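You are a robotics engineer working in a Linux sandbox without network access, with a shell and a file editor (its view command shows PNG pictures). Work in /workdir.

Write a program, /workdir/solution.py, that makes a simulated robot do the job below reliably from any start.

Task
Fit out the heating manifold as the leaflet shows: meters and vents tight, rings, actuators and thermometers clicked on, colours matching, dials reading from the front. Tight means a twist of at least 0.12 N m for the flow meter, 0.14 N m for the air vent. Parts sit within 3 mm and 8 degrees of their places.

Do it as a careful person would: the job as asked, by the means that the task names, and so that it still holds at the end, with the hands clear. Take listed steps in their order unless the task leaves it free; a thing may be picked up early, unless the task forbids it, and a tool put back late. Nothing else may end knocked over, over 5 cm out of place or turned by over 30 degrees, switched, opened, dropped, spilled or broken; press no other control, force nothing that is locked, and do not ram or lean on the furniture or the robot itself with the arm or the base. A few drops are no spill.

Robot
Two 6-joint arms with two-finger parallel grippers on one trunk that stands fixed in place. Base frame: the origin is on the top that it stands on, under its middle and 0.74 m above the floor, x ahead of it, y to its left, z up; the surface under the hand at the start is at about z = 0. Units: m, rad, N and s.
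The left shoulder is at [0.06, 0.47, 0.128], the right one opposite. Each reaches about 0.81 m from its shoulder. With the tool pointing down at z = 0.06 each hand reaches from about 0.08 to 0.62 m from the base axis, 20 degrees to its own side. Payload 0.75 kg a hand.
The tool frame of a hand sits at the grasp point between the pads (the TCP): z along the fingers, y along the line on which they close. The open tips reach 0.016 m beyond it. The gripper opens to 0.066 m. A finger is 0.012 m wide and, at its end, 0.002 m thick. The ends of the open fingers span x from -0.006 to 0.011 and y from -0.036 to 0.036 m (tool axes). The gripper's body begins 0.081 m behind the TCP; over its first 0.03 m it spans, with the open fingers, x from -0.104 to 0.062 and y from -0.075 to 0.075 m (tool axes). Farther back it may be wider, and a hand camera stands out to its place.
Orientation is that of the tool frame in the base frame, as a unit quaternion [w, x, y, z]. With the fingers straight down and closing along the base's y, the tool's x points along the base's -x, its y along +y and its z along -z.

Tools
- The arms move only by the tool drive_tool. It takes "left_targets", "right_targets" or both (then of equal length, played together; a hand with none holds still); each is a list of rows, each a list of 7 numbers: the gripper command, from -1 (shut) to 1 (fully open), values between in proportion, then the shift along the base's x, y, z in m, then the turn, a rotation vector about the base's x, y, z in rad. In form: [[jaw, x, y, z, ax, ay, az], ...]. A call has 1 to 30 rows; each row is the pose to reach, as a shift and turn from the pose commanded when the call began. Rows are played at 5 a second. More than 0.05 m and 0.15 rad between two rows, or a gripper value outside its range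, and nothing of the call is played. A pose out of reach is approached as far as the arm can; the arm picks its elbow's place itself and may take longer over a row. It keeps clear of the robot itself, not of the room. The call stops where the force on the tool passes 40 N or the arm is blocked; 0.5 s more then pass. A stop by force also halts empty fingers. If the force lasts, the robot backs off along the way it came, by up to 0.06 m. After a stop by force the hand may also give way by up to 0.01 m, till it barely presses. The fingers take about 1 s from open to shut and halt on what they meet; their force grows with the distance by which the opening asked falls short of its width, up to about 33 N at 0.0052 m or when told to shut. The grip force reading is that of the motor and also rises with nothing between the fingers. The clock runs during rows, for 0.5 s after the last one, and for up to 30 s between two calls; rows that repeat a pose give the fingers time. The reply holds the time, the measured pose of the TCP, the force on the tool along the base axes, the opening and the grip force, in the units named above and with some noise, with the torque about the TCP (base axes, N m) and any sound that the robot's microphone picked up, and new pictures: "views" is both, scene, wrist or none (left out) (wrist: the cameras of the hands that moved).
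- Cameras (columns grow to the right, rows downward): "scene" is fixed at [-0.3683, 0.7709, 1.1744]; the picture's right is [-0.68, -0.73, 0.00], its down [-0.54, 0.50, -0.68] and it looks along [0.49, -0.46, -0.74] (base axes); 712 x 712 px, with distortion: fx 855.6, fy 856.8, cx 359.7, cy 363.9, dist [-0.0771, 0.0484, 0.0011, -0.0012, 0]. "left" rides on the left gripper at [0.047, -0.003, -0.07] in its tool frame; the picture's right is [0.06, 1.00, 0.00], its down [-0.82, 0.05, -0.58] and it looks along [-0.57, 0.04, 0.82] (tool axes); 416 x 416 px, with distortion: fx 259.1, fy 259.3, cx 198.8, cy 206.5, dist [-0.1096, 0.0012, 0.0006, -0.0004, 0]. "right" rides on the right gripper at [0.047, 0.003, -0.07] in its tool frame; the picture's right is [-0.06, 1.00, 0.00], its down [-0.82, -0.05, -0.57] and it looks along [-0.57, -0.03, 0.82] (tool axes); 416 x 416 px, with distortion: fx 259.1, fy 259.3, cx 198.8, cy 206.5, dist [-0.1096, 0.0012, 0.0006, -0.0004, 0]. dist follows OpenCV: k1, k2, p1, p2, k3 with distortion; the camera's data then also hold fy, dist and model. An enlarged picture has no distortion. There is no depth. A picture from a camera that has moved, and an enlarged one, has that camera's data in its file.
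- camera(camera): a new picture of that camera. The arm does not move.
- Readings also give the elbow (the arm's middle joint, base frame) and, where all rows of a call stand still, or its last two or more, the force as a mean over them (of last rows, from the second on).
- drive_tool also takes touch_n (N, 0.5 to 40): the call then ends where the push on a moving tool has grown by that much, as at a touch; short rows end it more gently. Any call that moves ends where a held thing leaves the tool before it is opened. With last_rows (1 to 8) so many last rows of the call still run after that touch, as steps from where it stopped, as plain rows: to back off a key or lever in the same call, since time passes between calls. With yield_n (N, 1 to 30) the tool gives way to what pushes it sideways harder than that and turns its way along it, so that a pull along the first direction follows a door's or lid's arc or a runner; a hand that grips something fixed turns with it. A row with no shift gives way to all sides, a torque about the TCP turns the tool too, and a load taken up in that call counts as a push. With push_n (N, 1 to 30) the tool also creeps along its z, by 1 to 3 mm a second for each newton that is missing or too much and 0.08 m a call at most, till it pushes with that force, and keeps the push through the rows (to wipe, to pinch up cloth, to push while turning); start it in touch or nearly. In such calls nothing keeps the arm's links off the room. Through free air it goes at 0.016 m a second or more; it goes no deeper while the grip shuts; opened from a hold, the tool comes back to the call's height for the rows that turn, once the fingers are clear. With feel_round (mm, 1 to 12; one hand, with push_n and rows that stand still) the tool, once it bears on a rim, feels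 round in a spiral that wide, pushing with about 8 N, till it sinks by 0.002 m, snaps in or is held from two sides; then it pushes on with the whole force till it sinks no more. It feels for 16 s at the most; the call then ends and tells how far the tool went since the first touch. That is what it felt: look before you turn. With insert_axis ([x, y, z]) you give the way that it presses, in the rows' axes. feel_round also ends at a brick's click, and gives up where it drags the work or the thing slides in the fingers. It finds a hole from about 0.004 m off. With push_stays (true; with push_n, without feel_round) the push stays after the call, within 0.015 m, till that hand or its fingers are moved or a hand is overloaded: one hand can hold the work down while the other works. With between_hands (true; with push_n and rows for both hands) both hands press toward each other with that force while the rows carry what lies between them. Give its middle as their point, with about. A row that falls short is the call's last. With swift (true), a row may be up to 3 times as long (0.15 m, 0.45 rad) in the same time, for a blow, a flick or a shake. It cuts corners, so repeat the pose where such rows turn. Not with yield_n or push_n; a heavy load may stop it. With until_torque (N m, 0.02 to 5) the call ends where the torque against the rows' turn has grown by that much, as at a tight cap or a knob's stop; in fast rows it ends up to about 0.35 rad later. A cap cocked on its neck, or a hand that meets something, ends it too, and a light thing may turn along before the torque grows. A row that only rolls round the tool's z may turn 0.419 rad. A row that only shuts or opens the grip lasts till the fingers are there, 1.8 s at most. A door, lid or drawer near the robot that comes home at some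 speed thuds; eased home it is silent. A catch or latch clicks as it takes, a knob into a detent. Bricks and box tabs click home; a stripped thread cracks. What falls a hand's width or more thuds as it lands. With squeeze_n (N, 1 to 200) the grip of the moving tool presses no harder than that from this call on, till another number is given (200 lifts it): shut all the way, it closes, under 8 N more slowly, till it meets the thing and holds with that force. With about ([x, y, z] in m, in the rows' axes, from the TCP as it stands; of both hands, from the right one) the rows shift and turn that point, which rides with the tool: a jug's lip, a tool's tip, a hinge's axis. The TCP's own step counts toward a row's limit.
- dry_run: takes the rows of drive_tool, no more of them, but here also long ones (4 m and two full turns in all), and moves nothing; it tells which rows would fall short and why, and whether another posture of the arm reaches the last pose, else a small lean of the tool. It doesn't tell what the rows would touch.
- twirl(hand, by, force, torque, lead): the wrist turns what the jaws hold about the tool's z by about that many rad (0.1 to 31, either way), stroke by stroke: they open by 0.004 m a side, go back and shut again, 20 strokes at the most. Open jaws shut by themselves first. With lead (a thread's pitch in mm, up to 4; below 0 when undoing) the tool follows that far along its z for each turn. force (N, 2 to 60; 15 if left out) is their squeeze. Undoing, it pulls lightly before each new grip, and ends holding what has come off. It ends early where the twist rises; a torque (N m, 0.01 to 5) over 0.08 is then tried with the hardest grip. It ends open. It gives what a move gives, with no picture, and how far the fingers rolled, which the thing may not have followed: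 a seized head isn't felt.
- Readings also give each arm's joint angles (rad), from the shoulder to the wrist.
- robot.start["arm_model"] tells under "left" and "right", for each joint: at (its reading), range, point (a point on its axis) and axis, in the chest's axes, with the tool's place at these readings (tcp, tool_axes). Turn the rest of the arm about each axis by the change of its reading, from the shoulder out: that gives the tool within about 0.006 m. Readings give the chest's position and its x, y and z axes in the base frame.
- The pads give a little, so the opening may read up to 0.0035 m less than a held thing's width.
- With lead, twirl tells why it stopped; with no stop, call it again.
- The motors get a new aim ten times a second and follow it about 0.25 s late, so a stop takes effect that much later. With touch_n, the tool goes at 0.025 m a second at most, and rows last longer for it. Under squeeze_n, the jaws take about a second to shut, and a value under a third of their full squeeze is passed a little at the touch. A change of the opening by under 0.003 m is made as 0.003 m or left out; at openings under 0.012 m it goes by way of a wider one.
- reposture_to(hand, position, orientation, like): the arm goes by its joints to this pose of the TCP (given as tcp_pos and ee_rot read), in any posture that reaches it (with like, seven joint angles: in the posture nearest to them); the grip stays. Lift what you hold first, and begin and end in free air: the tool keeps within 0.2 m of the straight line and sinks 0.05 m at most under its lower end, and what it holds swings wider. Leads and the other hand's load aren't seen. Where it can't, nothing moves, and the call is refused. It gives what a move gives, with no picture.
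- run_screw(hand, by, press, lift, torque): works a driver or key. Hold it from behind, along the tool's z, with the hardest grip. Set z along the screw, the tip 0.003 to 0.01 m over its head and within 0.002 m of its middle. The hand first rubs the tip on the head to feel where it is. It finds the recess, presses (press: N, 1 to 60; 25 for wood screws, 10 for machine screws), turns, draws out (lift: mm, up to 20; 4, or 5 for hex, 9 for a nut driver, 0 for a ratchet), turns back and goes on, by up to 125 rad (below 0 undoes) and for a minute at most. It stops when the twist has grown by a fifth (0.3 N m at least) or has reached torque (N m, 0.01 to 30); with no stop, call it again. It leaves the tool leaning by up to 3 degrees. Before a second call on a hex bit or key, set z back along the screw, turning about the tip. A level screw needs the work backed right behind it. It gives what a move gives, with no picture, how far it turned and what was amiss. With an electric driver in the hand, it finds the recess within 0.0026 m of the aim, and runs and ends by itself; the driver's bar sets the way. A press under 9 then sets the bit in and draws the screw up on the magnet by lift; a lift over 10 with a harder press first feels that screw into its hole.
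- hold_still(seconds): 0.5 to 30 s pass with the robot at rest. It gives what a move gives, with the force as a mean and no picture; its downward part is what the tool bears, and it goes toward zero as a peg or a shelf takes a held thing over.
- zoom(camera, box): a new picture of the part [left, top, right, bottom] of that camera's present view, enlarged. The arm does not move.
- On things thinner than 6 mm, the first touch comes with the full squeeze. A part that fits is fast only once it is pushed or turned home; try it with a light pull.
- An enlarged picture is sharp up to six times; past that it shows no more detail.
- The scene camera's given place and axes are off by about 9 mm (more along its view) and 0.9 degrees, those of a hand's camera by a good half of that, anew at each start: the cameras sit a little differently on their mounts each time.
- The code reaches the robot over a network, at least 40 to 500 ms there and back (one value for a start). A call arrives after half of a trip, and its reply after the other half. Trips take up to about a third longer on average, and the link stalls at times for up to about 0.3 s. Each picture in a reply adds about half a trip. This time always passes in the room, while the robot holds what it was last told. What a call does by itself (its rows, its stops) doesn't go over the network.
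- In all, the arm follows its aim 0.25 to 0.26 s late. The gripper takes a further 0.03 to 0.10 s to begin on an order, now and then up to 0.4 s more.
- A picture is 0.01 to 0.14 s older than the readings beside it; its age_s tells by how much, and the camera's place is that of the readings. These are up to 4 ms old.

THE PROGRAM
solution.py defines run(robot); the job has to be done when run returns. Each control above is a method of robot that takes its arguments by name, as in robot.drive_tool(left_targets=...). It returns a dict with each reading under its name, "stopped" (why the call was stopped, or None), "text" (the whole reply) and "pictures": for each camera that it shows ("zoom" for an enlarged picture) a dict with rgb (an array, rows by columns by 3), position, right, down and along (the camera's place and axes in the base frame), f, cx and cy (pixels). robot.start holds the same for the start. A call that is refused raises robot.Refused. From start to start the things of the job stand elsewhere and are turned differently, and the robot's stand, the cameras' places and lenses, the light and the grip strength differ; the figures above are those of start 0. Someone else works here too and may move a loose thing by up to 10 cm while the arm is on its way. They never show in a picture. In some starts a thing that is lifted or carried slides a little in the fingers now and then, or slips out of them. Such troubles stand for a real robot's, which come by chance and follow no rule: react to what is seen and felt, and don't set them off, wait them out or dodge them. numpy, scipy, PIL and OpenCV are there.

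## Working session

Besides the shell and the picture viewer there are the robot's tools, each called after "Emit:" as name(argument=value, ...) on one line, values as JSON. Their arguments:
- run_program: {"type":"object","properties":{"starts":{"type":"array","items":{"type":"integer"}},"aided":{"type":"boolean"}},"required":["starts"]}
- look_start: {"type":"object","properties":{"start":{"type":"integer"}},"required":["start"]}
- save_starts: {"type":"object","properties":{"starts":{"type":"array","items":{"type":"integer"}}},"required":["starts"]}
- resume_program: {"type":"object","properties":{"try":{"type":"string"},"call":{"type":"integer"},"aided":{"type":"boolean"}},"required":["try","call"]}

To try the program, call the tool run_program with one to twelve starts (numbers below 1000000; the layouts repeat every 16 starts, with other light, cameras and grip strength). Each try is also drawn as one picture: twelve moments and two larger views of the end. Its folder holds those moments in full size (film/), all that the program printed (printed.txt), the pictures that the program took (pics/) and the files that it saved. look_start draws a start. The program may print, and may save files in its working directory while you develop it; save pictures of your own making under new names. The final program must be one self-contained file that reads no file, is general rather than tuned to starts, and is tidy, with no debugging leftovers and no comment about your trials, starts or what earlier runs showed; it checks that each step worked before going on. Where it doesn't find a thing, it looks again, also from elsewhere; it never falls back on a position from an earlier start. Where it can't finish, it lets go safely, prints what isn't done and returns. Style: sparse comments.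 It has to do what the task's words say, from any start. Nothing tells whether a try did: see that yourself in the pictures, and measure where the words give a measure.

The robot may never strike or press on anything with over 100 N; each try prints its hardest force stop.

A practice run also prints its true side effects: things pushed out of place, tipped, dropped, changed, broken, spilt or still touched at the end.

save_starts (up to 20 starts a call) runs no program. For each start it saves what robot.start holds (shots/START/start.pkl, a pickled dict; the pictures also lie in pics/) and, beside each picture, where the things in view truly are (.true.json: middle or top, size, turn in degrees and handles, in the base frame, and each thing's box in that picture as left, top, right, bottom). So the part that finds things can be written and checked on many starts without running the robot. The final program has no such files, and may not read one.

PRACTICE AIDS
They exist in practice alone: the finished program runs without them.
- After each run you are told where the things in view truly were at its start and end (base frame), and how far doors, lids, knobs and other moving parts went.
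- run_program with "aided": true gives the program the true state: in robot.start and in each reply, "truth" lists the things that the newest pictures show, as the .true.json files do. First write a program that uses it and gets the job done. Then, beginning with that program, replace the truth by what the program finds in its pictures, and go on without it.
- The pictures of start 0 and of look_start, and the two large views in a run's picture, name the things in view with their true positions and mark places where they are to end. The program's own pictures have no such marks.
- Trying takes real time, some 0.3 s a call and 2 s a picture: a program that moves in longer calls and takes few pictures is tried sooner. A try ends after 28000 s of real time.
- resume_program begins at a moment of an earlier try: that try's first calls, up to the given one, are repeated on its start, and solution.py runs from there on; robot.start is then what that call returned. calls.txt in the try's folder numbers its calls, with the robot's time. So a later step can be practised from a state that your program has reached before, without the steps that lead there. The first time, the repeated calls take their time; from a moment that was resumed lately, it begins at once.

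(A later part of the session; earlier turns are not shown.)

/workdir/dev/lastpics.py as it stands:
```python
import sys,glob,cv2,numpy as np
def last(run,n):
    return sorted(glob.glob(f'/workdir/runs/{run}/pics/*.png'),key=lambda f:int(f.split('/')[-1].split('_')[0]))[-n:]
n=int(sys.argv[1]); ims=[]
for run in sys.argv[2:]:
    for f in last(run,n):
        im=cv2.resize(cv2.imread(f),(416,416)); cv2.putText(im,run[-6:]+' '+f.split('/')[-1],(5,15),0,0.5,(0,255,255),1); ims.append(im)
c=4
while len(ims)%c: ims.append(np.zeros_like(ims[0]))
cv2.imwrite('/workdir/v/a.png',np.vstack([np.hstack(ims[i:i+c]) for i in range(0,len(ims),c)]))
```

```bash
cd /workdir; cmp solution.py runs/058_start7023/solution.py && cmp solution.py old/final_058.py && echo "same file"; grep -c "caught on the rim" runs/04[89]_*/printed.txt runs/05[0458]_*/printed.txt runs/048_*/log.txt | grep -v ":0"; python dev/lastpics.py 1 $(ls runs | grep ^058_); python - <<'E'
import glob,json,numpy as np
for r in ('058_start7009','058_start7023'):
    F=sorted(glob.glob(f'/workdir/runs/{r}/pics/*.json'),key=lambda f:int(f.split('/')[-1].split('_')[0]))
    print(r,len(F))
E
```

```text
same file
runs/055_start5011/printed.txt:1
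runs/058_start7009/printed.txt:1
058_start7009 220
058_start7023 230
```

View /workdir/v/a.png

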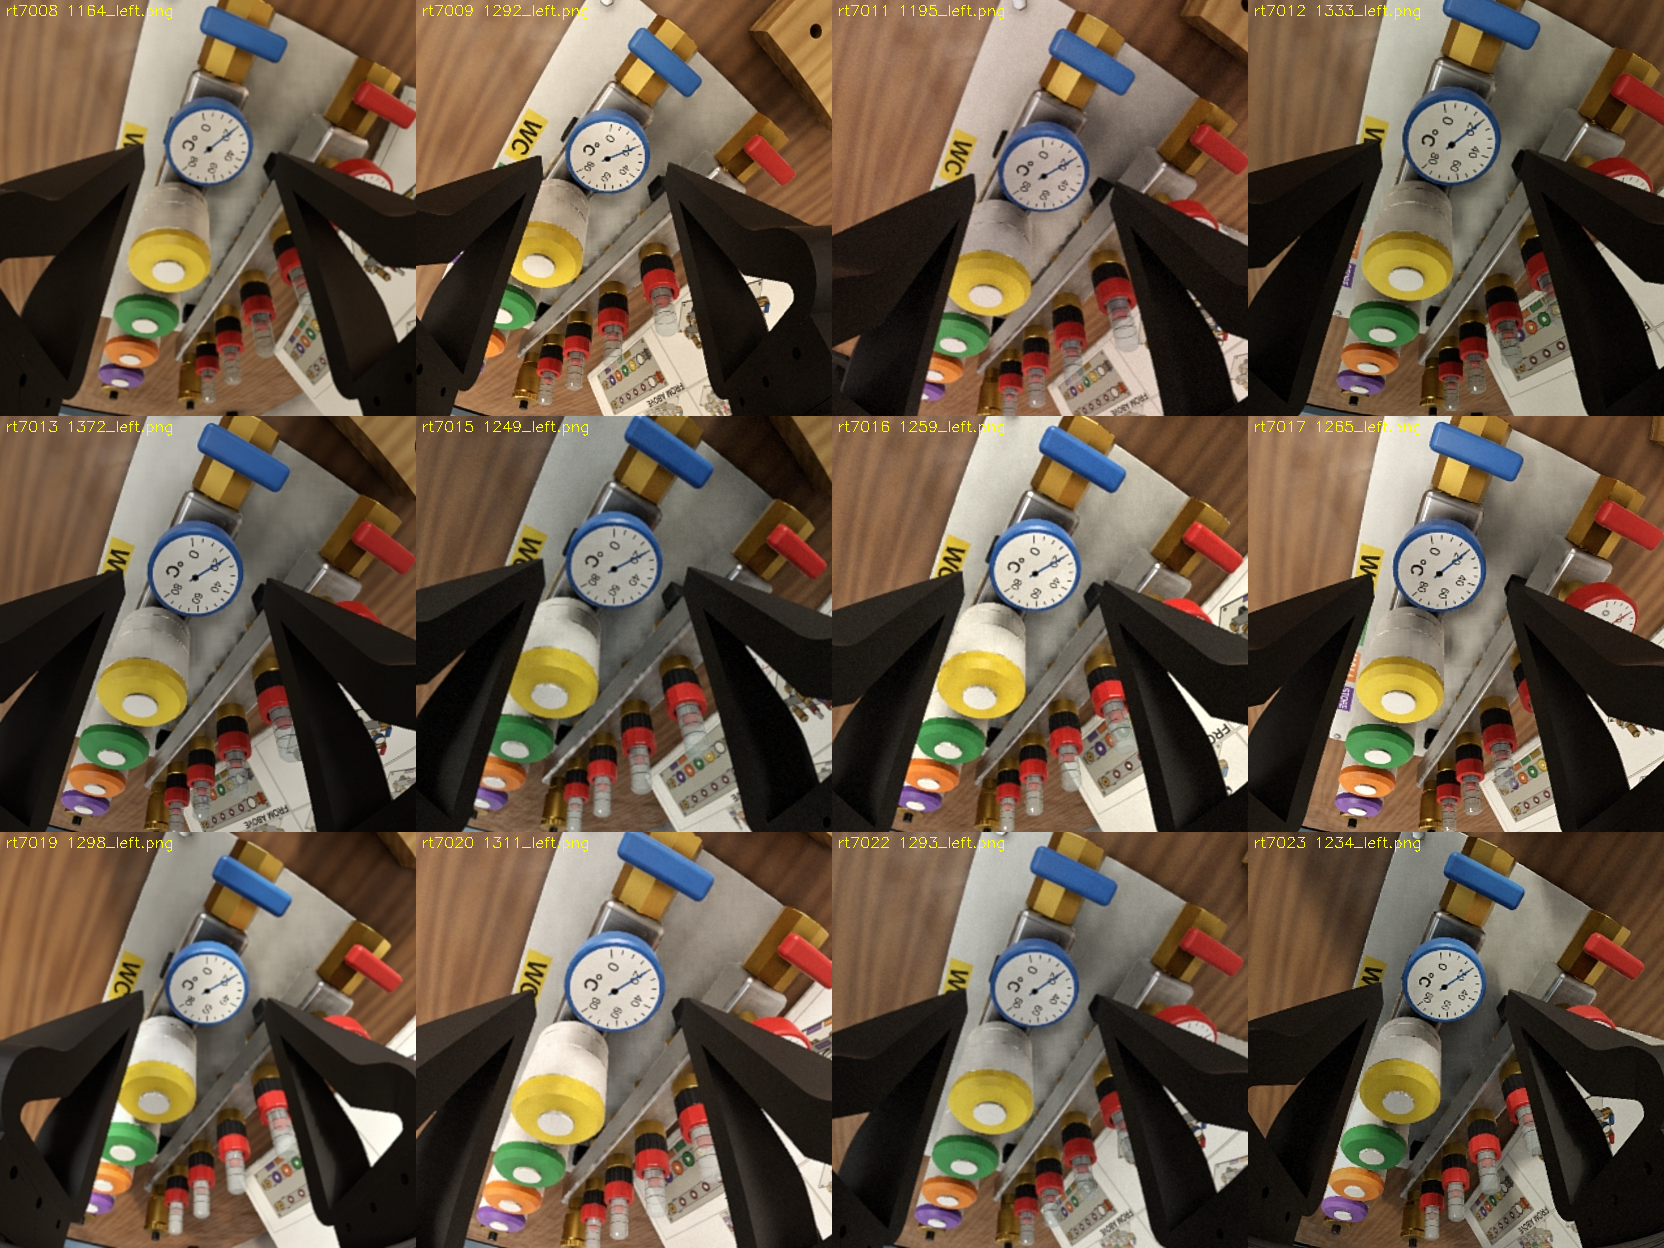

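```bash
cd /workdir && cmp solution.py old/final_058.py && echo same && wc solution.py && python -m py_compile solution.py && grep -nE "open\(|pickle|np\.load|imread|truth|imwrite|\.save" solution.py; ls
```

```text
same
  2209  13156 109245 solution.py
__pycache__
build.py
dev
exp
old
pics
runs
shots
solution.py
src
start0
v
```

```bash
cd /workdir; ls dev runs | head -150
```

```text
dev:
a2.py
a3.py
a4.py
a5.py
aims.py
ba0.pkl
c1.py
c2.py
cam0.py
camposes13.pkl
camposes15.pkl
camposes8.pkl
cases.py
common.py
d1.py
d2.py
data.py
devutil.py
dials.pkl
dr.py
engine0.py
fitgen.py
fitgen2.py
fitman.py
fitman2.py
furn.pkl
h1.py
h2.py
h3.py
h4.py
h5.py
h6.py
harness.py
hdr0.py
i1.py
j1.py
j2.py
j3.py
k1.py
k10.py
k11.py
k12.py
k13.py
k14.py
k15.py
k16.py
k17.py
k2.py
k3.py
k4.py
k5.py
k6.py
k7.py
k8.py
k9.py
lastpics.py
lc.py
lg
m1.py
m2.py
m3.py
m4.py
m5.py
m6.py
m7.py
m8.py
man1.py
manposes.pkl
manq.pkl
md
mountdata.py
n1.py
n2.py
n3.py
n4.py
n5.py
n6.py
n7.py
n8.py
p1.py
p2.py
p3.py
p4.py
p5.py
pics.py
plot.py
r1.py
s1.py
sheet.py
show.py
somepics.py
sub.py
t1.py
t10.py
t11.py
t12.py
t13.py
t14.py
t15.py
t16.py
t17.py
t18.py
t2.py
t3.py
t4.py
t5.py
t6.py
t7.py
t8.py
t9.py
t_4031.py
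t_4031b.py
t_col.py
t_mount.py
t_mount2.py
t_mount3.py
t_stand.py
t_stand2.py
t_stand3.py
t_stand_sum.py
tones.pkl
u1.py
u2.py
u3.py
u4.py
u5.py
u6.py
u7.py
u8.py
u9.py
wb.py
wbcommon.py

runs:
002_start13
003_start13
004_start13
005_start13
005_start15
005_start8
006_start0
007_start0
008_start0
009_start0
010_start0
011_start0
012_start0
013_start0
014_start0
```

```bash
cd /workdir && ls -d runs/*058* ; for d in runs/*058*7023* ; do ls $d | head -20; cat $d/printed.txt | head -60; done
```

```text
runs/058_start7008
runs/058_start7009
runs/058_start7011
runs/058_start7012
runs/058_start7013
runs/058_start7015
runs/058_start7016
runs/058_start7017
runs/058_start7019
runs/058_start7020
runs/058_start7022
runs/058_start7023
calls.txt
film
film.png
pics
printed.txt
solution.py
Trying again after: stopped in row 5 (right hand): the held thing left the tool; the commanded pose is now the measured one
```

```bash
cd /workdir && grep -n -B12 -A6 "left the tool" runs/058_start7023/calls.txt | cut -c1-220 | head -60; wc -l runs/058_start7023/calls.txt; tail -3 runs/058_start7023/calls.txt | cut -c1-200; cat dev/lastpics.py; cat dev/somepics.py
```

```text
1173 runs/058_start7023/calls.txt
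1171 1747.0 s camera
1172 1747.4 s camera
1173 1753.0 s drive_tool
import sys,glob,cv2,numpy as np
def last(run,n):
    return sorted(glob.glob(f'/workdir/runs/{run}/pics/*.png'),key=lambda f:int(f.split('/')[-1].split('_')[0]))[-n:]
n=int(sys.argv[1]); ims=[]
for run in sys.argv[2:]:
    for f in last(run,n):
        im=cv2.resize(cv2.imread(f),(416,416)); cv2.putText(im,run[-6:]+' '+f.split('/')[-1],(5,15),0,0.5,(0,255,255),1); ims.append(im)
c=4
while len(ims)%c: ims.append(np.zeros_like(ims[0]))
cv2.imwrite('/workdir/v/a.png',np.vstack([np.hstack(ims[i:i+c]) for i in range(0,len(ims),c)]))
import sys,cv2,numpy as np,glob
run=sys.argv[1]; ims=[]
for n in sys.argv[2:]:
    f=glob.glob(f'/workdir/runs/{run}/pics/{int(n):03d}_*.png')[0]
    im=cv2.resize(cv2.imread(f),(416,416)); cv2.putText(im,f.split('/')[-1],(5,15),0,0.5,(0,255,255),1); ims.append(im)
c=4
while len(ims)%c: ims.append(np.zeros_like(ims[0]))
cv2.imwrite('/workdir/v/a.png',np.vstack([np.hstack(ims[i:i+c]) for i in range(0,len(ims),c)]))
```

Emit:
run_program(starts=[8002,8006,8010,8013,8018,8022,8026,8029,8032,8039,8041,8047])

```text
start 8002: the program ran to its end; ended at 1660 s after 1216 calls; force stops 0; side effects: none; picture: runs/059_start8002/film.png
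truly, at the start (base frame, m): lock collar middle [0.263, 0.373, 0.006], turned 156.0 degrees; lock collar middle [0.259, 0.269, 0.006], turned -166.0 degrees; lock collar middle [0.197, 0.245, 0.006], turned -73.0 degrees; lock collar middle [0.189, 0.533, 0.006], turned 108.0 degrees; flow meter middle [0.414, 0.468, 0.05], turned -91.0 degrees; valve adapter ring middle [0.178, -0.217, 0.006], turned -99.0 degrees; yellow actuator middle [0.13, -0.297, 0.026], turned -125.0 degrees; flow meter middle [0.414, 0.415, 0.05], turned -91.0 degrees; valve adapter ring middle [0.276, -0.345, 0.006], turned -88.0 degrees; green actuator middle [0.376, -0.218, 0.021], turned 11.0 degrees; flow meter middle [0.413, 0.362, 0.05], turned -91.0 degrees; valve adapter ring middle [0.269, -0.21, 0.006], turned -80.0 degrees; orange actuator middle [0.372, -0.404, 0.021], turned 59.0 degrees; flow meter middle [0.412, 0.309, 0.05], turned -91.0 degrees; valve adapter ring middle [0.305, -0.275, 0.006], turned -110.0 degrees; purple actuator middle [0.393, -0.29, 0.026], turned -105.0 degrees
truly, at the end (base frame, m): lock collar middle [0.355, 0.043, 0.09], turned 66.0 degrees; lock collar middle [0.355, -0.013, 0.09], turned 150.0 degrees; lock collar middle [0.355, -0.068, 0.09], turned -103.0 degrees; lock collar middle [0.354, 0.098, 0.09], turned -12.0 degrees; flow meter middle [0.355, 0.098, 0.092], turned -167.0 degrees; yellow actuator middle [0.27, 0.097, 0.092], turned -139.0 degrees; flow meter middle [0.355, 0.043, 0.092], turned -151.0 degrees; green actuator middle [0.27, 0.042, 0.092], turned -50.0 degrees; flow meter middle [0.355, -0.013, 0.092], turned 63.0 degrees; orange actuator middle [0.27, -0.012, 0.092], turned 57.0 degrees; flow meter middle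 [0.355, -0.068, 0.092], turned 55.0 degrees; purple actuator middle [0.27, -0.068, 0.092], turned -75.0 degrees; air vent middle [0.27, -0.123, 0.089], turned 179.0 degrees; red thermometer middle [0.355, 0.155, 0.078], turned -91.0 degrees; air vent middle [0.355, -0.123, 0.089], turned 175.0 degrees; blue thermometer middle [0.27, 0.155, 0.078], turned -89.0 degrees

start 8006: the program ran to its end; ended at 1607 s after 1199 calls; force stops 0; side effects: none; picture: runs/059_start8006/film.png
truly, at the start (base frame, m): lock collar middle [0.413, 0.526, 0.006], turned 43.0 degrees; lock collar middle [0.431, 0.633, 0.006], turned 39.0 degrees; lock collar middle [0.12, 0.589, 0.006], turned -148.0 degrees; lock collar middle [0.164, 0.779, 0.006], turned 89.0 degrees; flow meter middle [0.268, 0.643, 0.05], turned -81.0 degrees; valve adapter ring middle [0.118, 0.016, 0.006], turned -108.0 degrees; yellow actuator middle [0.092, -0.162, 0.026], turned -122.0 degrees; flow meter middle [0.276, 0.59, 0.05], turned -81.0 degrees; valve adapter ring middle [0.171, -0.133, 0.006], turned 26.0 degrees; green actuator middle [0.441, -0.009, 0.026], turned -118.0 degrees; flow meter middle [0.283, 0.538, 0.05], turned -81.0 degrees; valve adapter ring middle [0.195, -0.029, 0.006], turned -93.0 degrees; orange actuator middle [0.199, -0.213, 0.021], turned 81.0 degrees; flow meter middle [0.291, 0.485, 0.05], turned -81.0 degrees; valve adapter ring middle [0.246, -0.085, 0.006], turned -76.0 degrees; purple actuator middle [0.402, -0.107, 0.026], turned -94.0 degrees
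truly, at the end (base frame, m): lock collar middle [0.304, 0.133, 0.09], turned 58.0 degrees; lock collar middle [0.305, 0.242, 0.09], turned -95.0 degrees; lock collar middle [0.305, 0.187, 0.09], turned 48.0 degrees; lock collar middle [0.305, 0.297, 0.09], turned -76.0 degrees; flow meter middle [0.305, 0.297, 0.092], turned 144.0 degrees; yellow actuator middle [0.22, 0.297, 0.092], turned -122.0 degrees; flow meter middle [0.305, 0.242, 0.092], turned 117.0 degrees; green actuator middle [0.22, 0.243, 0.092], turned 31.0 degrees; flow meter middle [0.305, 0.187, 0.092], turned 90.0 degrees; orange actuator middle [0.22, 0.187, 0.092], turned -2.0 degrees; flow meter middle [0.305, 0.133, 0.092], turned 23.0 degrees; purple actuator middle [0.22, 0.133, 0.092], turned 71.0 degrees; air vent middle [0.22, 0.077, 0.089], turned -89.0 degrees; red thermometer middle [0.305, 0.355, 0.078], turned -91.0 degrees; air vent middle [0.305, 0.077, 0.089], turned -97.0 degrees; blue thermometer middle [0.22, 0.355, 0.079], turned -91.0 degrees
Trying again after: the adapter ring is not where it was seen

start 8010: the program ran to its end; ended at 1593 s after 1120 calls; force stops 0; side effects: none; picture: runs/059_start8010/film.png
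truly, at the start (base frame, m): lock collar middle [0.151, 0.08, 0.006], turned 166.0 degrees; lock collar middle [0.239, 0.393, 0.006], turned 17.0 degrees; lock collar middle [0.428, 0.161, 0.006], turned -99.0 degrees; flow meter middle [0.417, 0.499, 0.05], turned -87.0 degrees; valve adapter ring middle [0.143, -0.109, 0.006], turned -58.0 degrees; yellow actuator middle [0.262, -0.39, 0.026], turned -94.0 degrees; flow meter middle [0.42, 0.446, 0.05], turned -87.0 degrees; valve adapter ring middle [0.168, -0.301, 0.006], turned -51.0 degrees; green actuator middle [0.447, -0.21, 0.026], turned -61.0 degrees; flow meter middle [0.423, 0.393, 0.05], turned -87.0 degrees; valve adapter ring middle [0.307, -0.205, 0.006], turned -89.0 degrees; orange actuator middle [0.419, -0.402, 0.026], turned -86.0 degrees; flow meter middle [0.425, 0.34, 0.05], turned -87.0 degrees; valve adapter ring middle [0.298, -0.281, 0.006], turned 94.0 degrees; purple actuator middle [0.426, -0.318, 0.026], turned -89.0 degrees; air vent middle [0.357, 0.496, 0.047], turned -87.0 degrees
truly, at the end (base frame, m): lock collar middle [0.355, 0.043, 0.09], turned 40.0 degrees; lock collar middle [0.355, -0.068, 0.09], turned -180.0 degrees; lock collar middle [0.355, 0.097, 0.09], turned -58.0 degrees; lock collar middle [0.355, -0.012, 0.09], turned 112.0 degrees; flow meter middle [0.355, 0.097, 0.092], turned 152.0 degrees; yellow actuator middle [0.27, 0.098, 0.092], turned -49.0 degrees; flow meter middle [0.355, 0.043, 0.092], turned -143.0 degrees; green actuator middle [0.27, 0.042, 0.092], turned -31.0 degrees; flow meter middle [0.355, -0.012, 0.092], turned -147.0 degrees; orange actuator middle [0.27, -0.012, 0.092], turned -42.0 degrees; flow meter middle [0.355,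 -0.068, 0.092], turned 64.0 degrees; purple actuator middle [0.27, -0.067, 0.092], turned -59.0 degrees; air vent middle [0.27, -0.123, 0.089], turned 168.0 degrees; red thermometer middle [0.355, 0.155, 0.078], turned -90.0 degrees; air vent middle [0.355, -0.123, 0.089], turned -117.0 degrees; blue thermometer middle [0.27, 0.155, 0.078], turned -90.0 degrees

start 8013: the program ran to its end; ended at 1599 s after 1211 calls; force stops 0; side effects: none; picture: runs/059_start8013/film.png
truly, at the start (base frame, m): lock collar middle [0.44, 0.226, 0.006], turned 83.0 degrees; lock collar middle [0.468, 0.572, 0.006], turned 81.0 degrees; lock collar middle [0.388, 0.631, 0.006], turned -78.0 degrees; lock collar middle [0.431, 0.483, 0.006], turned -88.0 degrees; flow meter middle [0.34, 0.523, 0.05], turned -94.0 degrees; valve adapter ring middle [0.197, -0.185, 0.006], turned -94.0 degrees; yellow actuator middle [0.179, -0.318, 0.026], turned -89.0 degrees; flow meter middle [0.337, 0.47, 0.05], turned -94.0 degrees; valve adapter ring middle [0.223, -0.258, 0.006], turned -96.0 degrees; green actuator middle [0.431, -0.171, 0.026], turned -117.0 degrees; flow meter middle [0.333, 0.417, 0.05], turned -94.0 degrees; valve adapter ring middle [0.288, -0.188, 0.006], turned -109.0 degrees; orange actuator middle [0.271, -0.36, 0.026], turned -115.0 degrees; flow meter middle [0.33, 0.364, 0.05], turned -94.0 degrees; valve adapter ring middle [0.313, -0.26, 0.006], turned -109.0 degrees; purple actuator middle [0.464, -0.245, 0.026], turned -54.0 degrees
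truly, at the end (base frame, m): lock collar middle [0.354, -0.018, 0.09], turned 83.0 degrees; lock collar middle [0.355, 0.093, 0.09], turned -54.0 degrees; lock collar middle [0.355, 0.148, 0.09], turned 162.0 degrees; lock collar middle [0.355, 0.037, 0.09], turned 137.0 degrees; flow meter middle [0.355, 0.148, 0.092], turned 147.0 degrees; yellow actuator middle [0.27, 0.148, 0.092], turned -44.0 degrees; flow meter middle [0.355, 0.093, 0.092], turned 79.0 degrees; green actuator middle [0.27, 0.092, 0.092], turned -103.0 degrees; flow meter middle [0.355, 0.037, 0.092], turned -154.0 degrees; orange actuator middle [0.27, 0.037, 0.092], turned -87.0 degrees; flow meter middle [0.355, -0.018, 0.092], turned 10.0 degrees; purple actuator middle [0.27, -0.018, 0.092], turned -24.0 degrees; air vent middle [0.27, -0.073, 0.089], turned -134.0 degrees; red thermometer middle [0.355, 0.205, 0.078], turned -90.0 degrees; air vent middle [0.355, -0.073, 0.089], turned -179.0 degrees; blue thermometer middle [0.27, 0.205, 0.078], turned -90.0 degrees

start 8018: the program ran to its end; ended at 1497 s after 1194 calls; force stops 0; side effects: none; picture: runs/059_start8018/film.png
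truly, at the start (base frame, m): lock collar middle [0.263, 0.373, 0.006], turned 156.0 degrees; lock collar middle [0.259, 0.269, 0.006], turned -166.0 degrees; lock collar middle [0.197, 0.245, 0.006], turned -73.0 degrees; lock collar middle [0.189, 0.533, 0.006], turned 108.0 degrees; flow meter middle [0.414, 0.468, 0.05], turned -91.0 degrees; valve adapter ring middle [0.178, -0.217, 0.006], turned -99.0 degrees; yellow actuator middle [0.13, -0.297, 0.026], turned -125.0 degrees; flow meter middle [0.414, 0.415, 0.05], turned -91.0 degrees; valve adapter ring middle [0.276, -0.345, 0.006], turned -88.0 degrees; green actuator middle [0.376, -0.218, 0.021], turned 11.0 degrees; flow meter middle [0.413, 0.362, 0.05], turned -91.0 degrees; valve adapter ring middle [0.269, -0.21, 0.006], turned -80.0 degrees; orange actuator middle [0.372, -0.404, 0.021], turned 59.0 degrees; flow meter middle [0.412, 0.309, 0.05], turned -91.0 degrees; valve adapter ring middle [0.305, -0.275, 0.006], turned -110.0 degrees; purple actuator middle [0.393, -0.29, 0.026], turned -105.0 degrees
truly, at the end (base frame, m): lock collar middle [0.356, 0.042, 0.09], turned 51.0 degrees; lock collar middle [0.355, -0.067, 0.09], turned -75.0 degrees; lock collar middle [0.356, -0.012, 0.09], turned -163.0 degrees; lock collar middle [0.355, 0.098, 0.09], turned -11.0 degrees; flow meter middle [0.355, 0.098, 0.092], turned 164.0 degrees; yellow actuator middle [0.27, 0.097, 0.092], turned -140.0 degrees; flow meter middle [0.355, 0.042, 0.092], turned -150.0 degrees; green actuator middle [0.27, 0.043, 0.092], turned -64.0 degrees; flow meter middle [0.355, -0.012, 0.092], turned 94.0 degrees; orange actuator middle [0.27, -0.013, 0.092], turned 64.0 degrees; flow meter middle [0.355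, -0.067, 0.092], turned 60.0 degrees; purple actuator middle [0.27, -0.068, 0.092], turned -76.0 degrees; air vent middle [0.27, -0.123, 0.089], turned -177.0 degrees; red thermometer middle [0.355, 0.155, 0.078], turned -90.0 degrees; air vent middle [0.355, -0.123, 0.089], turned -180.0 degrees; blue thermometer middle [0.27, 0.155, 0.078], turned -91.0 degrees

start 8022: the program ran to its end; ended at 1577 s after 1203 calls; force stops 0; side effects: none; picture: runs/059_start8022/film.png
truly, at the start (base frame, m): lock collar middle [0.413, 0.526, 0.006], turned 43.0 degrees; lock collar middle [0.431, 0.633, 0.006], turned 39.0 degrees; lock collar middle [0.12, 0.589, 0.006], turned -148.0 degrees; lock collar middle [0.164, 0.779, 0.006], turned 89.0 degrees; flow meter middle [0.268, 0.643, 0.05], turned -81.0 degrees; valve adapter ring middle [0.118, 0.016, 0.006], turned -108.0 degrees; yellow actuator middle [0.092, -0.162, 0.026], turned -122.0 degrees; flow meter middle [0.276, 0.59, 0.05], turned -81.0 degrees; valve adapter ring middle [0.171, -0.133, 0.006], turned 26.0 degrees; green actuator middle [0.441, -0.009, 0.026], turned -118.0 degrees; flow meter middle [0.283, 0.538, 0.05], turned -81.0 degrees; valve adapter ring middle [0.195, -0.029, 0.006], turned -93.0 degrees; orange actuator middle [0.199, -0.213, 0.021], turned 81.0 degrees; flow meter middle [0.291, 0.485, 0.05], turned -81.0 degrees; valve adapter ring middle [0.246, -0.085, 0.006], turned -76.0 degrees; purple actuator middle [0.402, -0.107, 0.026], turned -94.0 degrees
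truly, at the end (base frame, m): lock collar middle [0.305, 0.132, 0.09], turned 39.0 degrees; lock collar middle [0.306, 0.242, 0.09], turned -96.0 degrees; lock collar middle [0.305, 0.188, 0.09], turned 48.0 degrees; lock collar middle [0.305, 0.298, 0.09], turned -1.0 degrees; flow meter middle [0.305, 0.298, 0.092], turned 129.0 degrees; yellow actuator middle [0.22, 0.298, 0.092], turned -166.0 degrees; flow meter middle [0.305, 0.242, 0.092], turned 110.0 degrees; green actuator middle [0.22, 0.243, 0.092], turned -10.0 degrees; flow meter middle [0.305, 0.188, 0.092], turned 83.0 degrees; orange actuator middle [0.22, 0.187, 0.092], turned 19.0 degrees; flow meter middle [0.305, 0.132, 0.092], turned 31.0 degrees; purple actuator middle [0.22, 0.133, 0.092], turned -4.0 degrees; air vent middle [0.22, 0.077, 0.089], turned -101.0 degrees; red thermometer middle [0.305, 0.355, 0.078], turned -91.0 degrees; air vent middle [0.305, 0.077, 0.089], turned -90.0 degrees; blue thermometer middle [0.22, 0.355, 0.078], turned -91.0 degrees
Trying again after: the lock collar stuck on its way
Trying again after: the purple actuator is not where it was seen

start 8026: the program ran to its end; ended at 1477 s after 1159 calls; force stops 0; side effects: none; picture: runs/059_start8026/film.png
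truly, at the start (base frame, m): lock collar middle [0.132, 0.29, 0.006], turned 100.0 degrees; lock collar middle [0.151, 0.08, 0.006], turned 166.0 degrees; lock collar middle [0.239, 0.393, 0.006], turned 17.0 degrees; lock collar middle [0.428, 0.161, 0.006], turned -99.0 degrees; flow meter middle [0.417, 0.499, 0.05], turned -87.0 degrees; valve adapter ring middle [0.143, -0.109, 0.006], turned -58.0 degrees; yellow actuator middle [0.262, -0.39, 0.026], turned -94.0 degrees; flow meter middle [0.42, 0.446, 0.05], turned -87.0 degrees; valve adapter ring middle [0.168, -0.301, 0.006], turned -51.0 degrees; green actuator middle [0.447, -0.21, 0.026], turned -61.0 degrees; flow meter middle [0.423, 0.393, 0.05], turned -87.0 degrees; valve adapter ring middle [0.307, -0.205, 0.006], turned -89.0 degrees; orange actuator middle [0.419, -0.402, 0.026], turned -86.0 degrees; flow meter middle [0.425, 0.34, 0.05], turned -87.0 degrees; valve adapter ring middle [0.298, -0.281, 0.006], turned 94.0 degrees; purple actuator middle [0.426, -0.318, 0.026], turned -89.0 degrees
truly, at the end (base frame, m): lock collar middle [0.355, 0.043, 0.09], turned 54.0 degrees; lock collar middle [0.355, -0.068, 0.09], turned -179.0 degrees; lock collar middle [0.354, 0.098, 0.09], turned -39.0 degrees; lock collar middle [0.355, -0.013, 0.09], turned 112.0 degrees; flow meter middle [0.355, 0.098, 0.092], turned -174.0 degrees; yellow actuator middle [0.27, 0.097, 0.092], turned 155.0 degrees; flow meter middle [0.355, 0.043, 0.092], turned -126.0 degrees; green actuator middle [0.27, 0.042, 0.092], turned -31.0 degrees; flow meter middle [0.355, -0.013, 0.092], turned -153.0 degrees; orange actuator middle [0.27, -0.013, 0.092], turned -41.0 degrees; flow meter middle [0.355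, -0.068, 0.092], turned 63.0 degrees; purple actuator middle [0.27, -0.068, 0.092], turned -58.0 degrees; air vent middle [0.27, -0.123, 0.089], turned 156.0 degrees; red thermometer middle [0.355, 0.155, 0.078], turned -91.0 degrees; air vent middle [0.355, -0.123, 0.089], turned -113.0 degrees; blue thermometer middle [0.27, 0.155, 0.078], turned -91.0 degrees
Trying again after: stopped in row 5 (right hand): the held thing left the tool; the commanded pose is now the measured one

start 8029: the program ran to its end; ended at 1451 s after 1135 calls; force stops 0; side effects: none; picture: runs/059_start8029/film.png
truly, at the start (base frame, m): lock collar middle [0.44, 0.226, 0.006], turned 83.0 degrees; lock collar middle [0.468, 0.573, 0.006], turned 81.0 degrees; lock collar middle [0.388, 0.631, 0.006], turned -78.0 degrees; lock collar middle [0.431, 0.483, 0.006], turned -88.0 degrees; flow meter middle [0.34, 0.523, 0.05], turned -94.0 degrees; valve adapter ring middle [0.197, -0.185, 0.006], turned -94.0 degrees; yellow actuator middle [0.179, -0.318, 0.026], turned -89.0 degrees; flow meter middle [0.337, 0.47, 0.05], turned -94.0 degrees; valve adapter ring middle [0.223, -0.258, 0.006], turned -96.0 degrees; green actuator middle [0.431, -0.171, 0.026], turned -117.0 degrees; flow meter middle [0.333, 0.417, 0.05], turned -94.0 degrees; valve adapter ring middle [0.288, -0.188, 0.006], turned -109.0 degrees; orange actuator middle [0.271, -0.36, 0.026], turned -115.0 degrees; flow meter middle [0.33, 0.364, 0.05], turned -94.0 degrees; valve adapter ring middle [0.313, -0.26, 0.006], turned -109.0 degrees; purple actuator middle [0.464, -0.245, 0.026], turned -54.0 degrees
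truly, at the end (base frame, m): lock collar middle [0.355, 0.038, 0.09], turned -64.0 degrees; lock collar middle [0.355, 0.093, 0.09], turned -54.0 degrees; lock collar middle [0.354, 0.148, 0.09], turned 163.0 degrees; lock collar middle [0.355, -0.017, 0.09], turned 151.0 degrees; flow meter middle [0.355, 0.148, 0.092], turned 167.0 degrees; yellow actuator middle [0.27, 0.148, 0.092], turned -28.0 degrees; flow meter middle [0.355, 0.093, 0.092], turned 101.0 degrees; green actuator middle [0.27, 0.093, 0.092], turned -101.0 degrees; flow meter middle [0.355, 0.038, 0.092], turned -154.0 degrees; orange actuator middle [0.27, 0.038, 0.092], turned -85.0 degrees; flow meter middle [0.355, -0.017, 0.092], turned -5.0 degrees; purple actuator middle [0.27, -0.017, 0.092], turned 21.0 degrees; air vent middle [0.27, -0.073, 0.089], turned -134.0 degrees; red thermometer middle [0.355, 0.205, 0.078], turned -89.0 degrees; air vent middle [0.355, -0.073, 0.089], turned 175.0 degrees; blue thermometer middle [0.27, 0.205, 0.078], turned -91.0 degrees
Trying again after: the lock collar is not where it was seen

start 8032: the program ran to its end; ended at 1469 s after 1109 calls; force stops 0; side effects: none; picture: runs/059_start8032/film.png
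truly, at the start (base frame, m): lock collar middle [0.21, 0.491, 0.006], turned 7.0 degrees; lock collar middle [0.506, 0.5, 0.006], turned 38.0 degrees; lock collar middle [0.073, 0.188, 0.006], turned 140.0 degrees; lock collar middle [0.163, 0.338, 0.006], turned -123.0 degrees; flow meter middle [0.337, 0.561, 0.05], turned -77.0 degrees; valve adapter ring middle [0.129, -0.108, 0.006], turned -89.0 degrees; flow meter middle [0.349, 0.509, 0.05], turned -77.0 degrees; valve adapter ring middle [0.177, -0.246, 0.006], turned -111.0 degrees; green actuator middle [0.405, -0.174, 0.026], turned -85.0 degrees; flow meter middle [0.36, 0.457, 0.05], turned -77.0 degrees; valve adapter ring middle [0.328, -0.179, 0.006], turned -124.0 degrees; orange actuator middle [0.446, -0.318, 0.026], turned -118.0 degrees; flow meter middle [0.372, 0.406, 0.05], turned -77.0 degrees; valve adapter ring middle [0.25, -0.255, 0.006], turned -63.0 degrees; purple actuator middle [0.47, -0.181, 0.026], turned -75.0 degrees; air vent middle [0.278, 0.547, 0.047], turned -77.0 degrees
truly, at the end (base frame, m): lock collar middle [0.355, 0.092, 0.09], turned -114.0 degrees; lock collar middle [0.355, 0.147, 0.09], turned -51.0 degrees; lock collar middle [0.355, -0.017, 0.09], turned -85.0 degrees; lock collar middle [0.355, 0.038, 0.09], turned 148.0 degrees; flow meter middle [0.355, 0.147, 0.092], turned -177.0 degrees; yellow actuator middle [0.27, 0.148, 0.092], turned -32.0 degrees; flow meter middle [0.355, 0.092, 0.092], turned -151.0 degrees; green actuator middle [0.27, 0.092, 0.092], turned -69.0 degrees; flow meter middle [0.355, 0.038, 0.092], turned -152.0 degrees; orange actuator middle [0.27, 0.037, 0.092], turned -73.0 degrees; flow meter middle [0.355, -0.017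, 0.092], turned 12.0 degrees; purple actuator middle [0.27, -0.018, 0.092], turned -46.0 degrees; air vent middle [0.27, -0.073, 0.089], turned -48.0 degrees; red thermometer middle [0.355, 0.205, 0.078], turned -90.0 degrees; air vent middle [0.355, -0.073, 0.089], turned 43.0 degrees; blue thermometer middle [0.27, 0.205, 0.078], turned -90.0 degrees

start 8039: the program ran to its end; ended at 1713 s after 1273 calls; force stops 0; side effects: none; picture: runs/059_start8039/film.png
truly, at the start (base frame, m): lock collar middle [0.141, 0.104, 0.006], turned 6.0 degrees; lock collar middle [0.557, 0.39, 0.006], turned 94.0 degrees; lock collar middle [0.52, 0.313, 0.006], turned 45.0 degrees; lock collar middle [0.182, -0.088, 0.006], turned 168.0 degrees; flow meter middle [0.399, 0.386, 0.05], turned -101.0 degrees; valve adapter ring middle [0.204, -0.288, 0.006], turned -122.0 degrees; yellow actuator middle [0.223, -0.454, 0.026], turned -86.0 degrees; flow meter middle [0.389, 0.334, 0.05], turned -101.0 degrees; valve adapter ring middle [0.099, -0.321, 0.006], turned -64.0 degrees; green actuator middle [0.402, -0.285, 0.026], turned -79.0 degrees; flow meter middle [0.379, 0.282, 0.05], turned -101.0 degrees; valve adapter ring middle [0.278, -0.268, 0.006], turned -76.0 degrees; orange actuator middle [0.307, -0.411, 0.026], turned -79.0 degrees; flow meter middle [0.369, 0.23, 0.05], turned -101.0 degrees; valve adapter ring middle [0.29, -0.348, 0.006], turned -89.0 degrees; purple actuator middle [0.473, -0.323, 0.026], turned -80.0 degrees
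truly, at the end (base frame, m): lock collar middle [0.356, -0.063, 0.09], turned 26.0 degrees; lock collar middle [0.355, 0.048, 0.09], turned 5.0 degrees; lock collar middle [0.355, -0.008, 0.09], turned -75.0 degrees; lock collar middle [0.355, -0.118, 0.09], turned -162.0 degrees; flow meter middle [0.355, 0.048, 0.092], turned -176.0 degrees; yellow actuator middle [0.27, 0.048, 0.092], turned -115.0 degrees; flow meter middle [0.355, -0.007, 0.092], turned -117.0 degrees; green actuator middle [0.27, -0.007, 0.092], turned -48.0 degrees; flow meter middle [0.355, -0.062, 0.092], turned 94.0 degrees; orange actuator middle [0.27, -0.062, 0.092], turned -34.0 degrees; flow meter middle [0.355, -0.117, 0.092], turned -99.0 degrees; purple actuator middle [0.27, -0.117, 0.092], turned -35.0 degrees; air vent middle [0.27, -0.173, 0.089], turned -171.0 degrees; red thermometer middle [0.355, 0.105, 0.078], turned -90.0 degrees; air vent middle [0.355, -0.173, 0.089], turned -162.0 degrees; blue thermometer middle [0.27, 0.105, 0.078], turned -91.0 degrees
Trying again after: the air vent on the supply bar is not in its place
Trying again after: the air vent on the supply bar is not in its place
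Trying again after: the air vent on the supply bar is not in its place
Trying again after: the air vent on the supply bar is not in its place

start 8041: the program ran to its end; ended at 2093 s after 1209 calls; force stops 0; side effects: none; picture: runs/059_start8041/film.png
truly, at the start (base frame, m): lock collar middle [0.027, 0.254, 0.006], turned -130.0 degrees; lock collar middle [0.275, 0.22, 0.006], turned 87.0 degrees; lock collar middle [0.162, 0.147, 0.006], turned 173.0 degrees; lock collar middle [0.202, 0.463, 0.006], turned 153.0 degrees; flow meter middle [0.42, 0.414, 0.05], turned -76.0 degrees; valve adapter ring middle [0.172, -0.259, 0.006], turned -89.0 degrees; yellow actuator middle [0.139, -0.323, 0.026], turned -66.0 degrees; flow meter middle [0.433, 0.363, 0.05], turned -76.0 degrees; valve adapter ring middle [0.236, -0.29, 0.006], turned -116.0 degrees; green actuator middle [0.366, -0.276, 0.026], turned -76.0 degrees; flow meter middle [0.447, 0.311, 0.05], turned -76.0 degrees; valve adapter ring middle [0.303, -0.254, 0.006], turned -92.0 degrees; orange actuator middle [0.299, -0.47, 0.021], turned 61.0 degrees; flow meter middle [0.46, 0.26, 0.05], turned -76.0 degrees; valve adapter ring middle [0.308, -0.349, 0.006], turned -110.0 degrees; purple actuator middle [0.392, -0.394, 0.026], turned -121.0 degrees
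truly, at the end (base frame, m): lock collar middle [0.355, -0.007, 0.09], turned -131.0 degrees; lock collar middle [0.355, -0.063, 0.09], turned 177.0 degrees; lock collar middle [0.355, -0.117, 0.09], turned -171.0 degrees; lock collar middle [0.355, 0.048, 0.09], turned 49.0 degrees; flow meter middle [0.355, 0.048, 0.092], turned -160.0 degrees; yellow actuator middle [0.27, 0.048, 0.092], turned -156.0 degrees; flow meter middle [0.355, -0.007, 0.092], turned -136.0 degrees; green actuator middle [0.27, -0.007, 0.092], turned -31.0 degrees; flow meter middle [0.355, -0.062, 0.092], turned 108.0 degrees; orange actuator middle [0.27, -0.062, 0.092], turned 55.0 degrees; flow meter middle [0.355, -0.117, 0.092], turned -122.0 degrees; purple actuator middle [0.27, -0.117, 0.092], turned -76.0 degrees; air vent middle [0.27, -0.173, 0.089], turned -140.0 degrees; red thermometer middle [0.355, 0.105, 0.078], turned -90.0 degrees; air vent middle [0.355, -0.173, 0.089], turned -112.0 degrees; blue thermometer middle [0.27, 0.105, 0.078], turned -92.0 degrees

start 8047: the program ran to its end; ended at 1430 s after 1146 calls; force stops 0; side effects: none; picture: runs/059_start8047/film.png
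truly, at the start (base frame, m): lock collar middle [0.425, 0.602, 0.006], turned 156.0 degrees; lock collar middle [0.488, 0.385, 0.006], turned 40.0 degrees; lock collar middle [0.333, 0.613, 0.006], turned 149.0 degrees; lock collar middle [0.162, 0.155, 0.006], turned -97.0 degrees; flow meter middle [0.389, 0.481, 0.05], turned -126.0 degrees; valve adapter ring middle [0.153, -0.108, 0.006], turned -124.0 degrees; yellow actuator middle [0.127, -0.317, 0.026], turned -86.0 degrees; flow meter middle [0.358, 0.438, 0.05], turned -126.0 degrees; valve adapter ring middle [0.188, -0.221, 0.006], turned -125.0 degrees; green actuator middle [0.368, -0.159, 0.026], turned -94.0 degrees; flow meter middle [0.327, 0.396, 0.05], turned -126.0 degrees; valve adapter ring middle [0.297, -0.168, 0.006], turned -127.0 degrees; orange actuator middle [0.447, -0.329, 0.026], turned -66.0 degrees; flow meter middle [0.296, 0.353, 0.05], turned -126.0 degrees; valve adapter ring middle [0.286, -0.289, 0.006], turned -57.0 degrees; purple actuator middle [0.371, -0.27, 0.026], turned -95.0 degrees
truly, at the end (base frame, m): lock collar middle [0.355, 0.093, 0.09], turned 11.0 degrees; lock collar middle [0.355, 0.038, 0.09], turned -81.0 degrees; lock collar middle [0.354, 0.148, 0.09], turned 51.0 degrees; lock collar middle [0.355, -0.018, 0.09], turned -157.0 degrees; flow meter middle [0.355, 0.148, 0.092], turned 145.0 degrees; yellow actuator middle [0.27, 0.148, 0.092], turned 22.0 degrees; flow meter middle [0.355, 0.093, 0.092], turned 99.0 degrees; green actuator middle [0.27, 0.092, 0.092], turned -95.0 degrees; flow meter middle [0.355, 0.038, 0.092], turned 87.0 degrees; orange actuator middle [0.27, 0.037, 0.092], turned -20.0 degrees; flow meter middle [0.355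, -0.018, 0.092], turned -6.0 degrees; purple actuator middle [0.27, -0.018, 0.092], turned -65.0 degrees; air vent middle [0.27, -0.073, 0.089], turned -172.0 degrees; red thermometer middle [0.355, 0.205, 0.078], turned -91.0 degrees; air vent middle [0.355, -0.073, 0.089], turned 146.0 degrees; blue thermometer middle [0.27, 0.205, 0.078], turned -91.0 degrees
Trying again after: stopped in row 8 (right hand): the held thing left the tool; the commanded pose is now the measured one
```

```bash
cd /workdir && wc -l src/*.py && grep -n "is not in its place" -B40 -A25 solution.py | head -200
```

```text
   259 src/a_geom.py
   228 src/b_fit.py
   145 src/c_models.py
   402 src/d_arm.py
   369 src/e_world.py
   302 src/f_plan.py
   504 src/g_job.py
  2209 total
2058-        def height():
2059-            return (arm.pose * arm.hold).p[2]
2060-
2061-        arm.sounds, first = "", max(kind.entered, kind.rim - 0.009)
2062-        for offset in TRIES:
2063-            self.align(arm, tool_at(kind.rim + 0.003) * arm.hold, 0.0009)
2064-            arm.follow([tool_at(first)], 0.003, bearing=True)
2065-            arm.bear(tool_at(first), 3)
2066-            if height() < (kind.rim + first) / 2:
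2067-                break
2068-            arm.bear(arm.pose)
2069-            arm.follow([arm.pose.moved(EZ * 0.007)], 0.008)
2070-        else:
2071-            raise Mishap(f"the {kind.name} caught on the rim")
2072-        if kind.entered < first:
2073-            arm.follow([tool_at(kind.entered)], 0.006, bearing=True)
2074-            arm.bear(tool_at(kind.entered), 4)
2075-            if height() > kind.entered + 0.004:
2076-                raise Mishap(f"the {kind.name} stuck on its way")
2077-        if kind.press and (not kind.dial or arm.held.dial_read and abs(site.askew(arm.pose * arm.hold)) < ASKEW):
2078-            self.press(arm, (12, 22, 30))
2079-        site.thing = self.let_go(arm, Pose([*goal.p[:2], height()], goal.R))
2080-        site.thing.site, site.clicked = site, "snap" in arm.sounds
2081-        self.leave(arm, site)
2082-
2083-    def press(self, arm, forces):
2084-        pose = arm.pose.moved(EZ * -0.002)
2085-        for force in forces:
2086-            if "snap" not in arm.sounds:
2087-                arm.bear(Pose([*pose.p[:2], min(pose.p[2], arm.pose.p[2] - 0.002)], pose.R), force)
2088-
2089-    def inspect(self, arm, site):
2090-        """Checks that the site's thing is there, if need be from higher up too, and measures how high it stands."""
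2091-        if self.world.check_site(self.look(arm, site), site, arm.fingers()):
2092-            return
2093-        arm.follow([self.hover(arm.pose, site.thing)], 0.012)
2094-        view = self.look(arm, site)
2095-        if not self.world.check_site(view, site, arm.fingers()):
2096-            self.world.lose(site.thing)
2097-            self.world.survey(view, arm.fingers())
2098:            raise Mishap(f"the {site.name} is not in its place")
2099-
2100-    def fasten(self, site):
2101-        kind = site.kind
2102-        if kind.threaded:
2103-            self.screw(site)
2104-        if kind.dial:
2105-            self.turn_dial(site)
2106-        if kind.press and not site.clicked:
2107-            self.press_on_top(site)
2108-            if kind.dial:
2109-                self.turn_dial(site)
2110-        if site.gap > PROUD and not site.clicked:
2111-            self.check_height(site)
2112-        site.done = True
2113-
2114-    def check_height(self, site):
2115-        """Measures again with the hand upright, whose camera then sees the thing from the side."""
2116-        arm, first, last = self.turner(site)
2117-        above = self.hover(site_grasp(arm, site, (first + last) / 2), site.thing)
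2118-        self.travel(arm, above, site.kind.width + TURNING_PLAY)
2119-        self.inspect(arm, site)
2120-        if site.gap > PROUD:
2121-            site.thing.site = site.thing = None
2122-            raise Mishap(f"the {site.name} stands too high")
2123-
```

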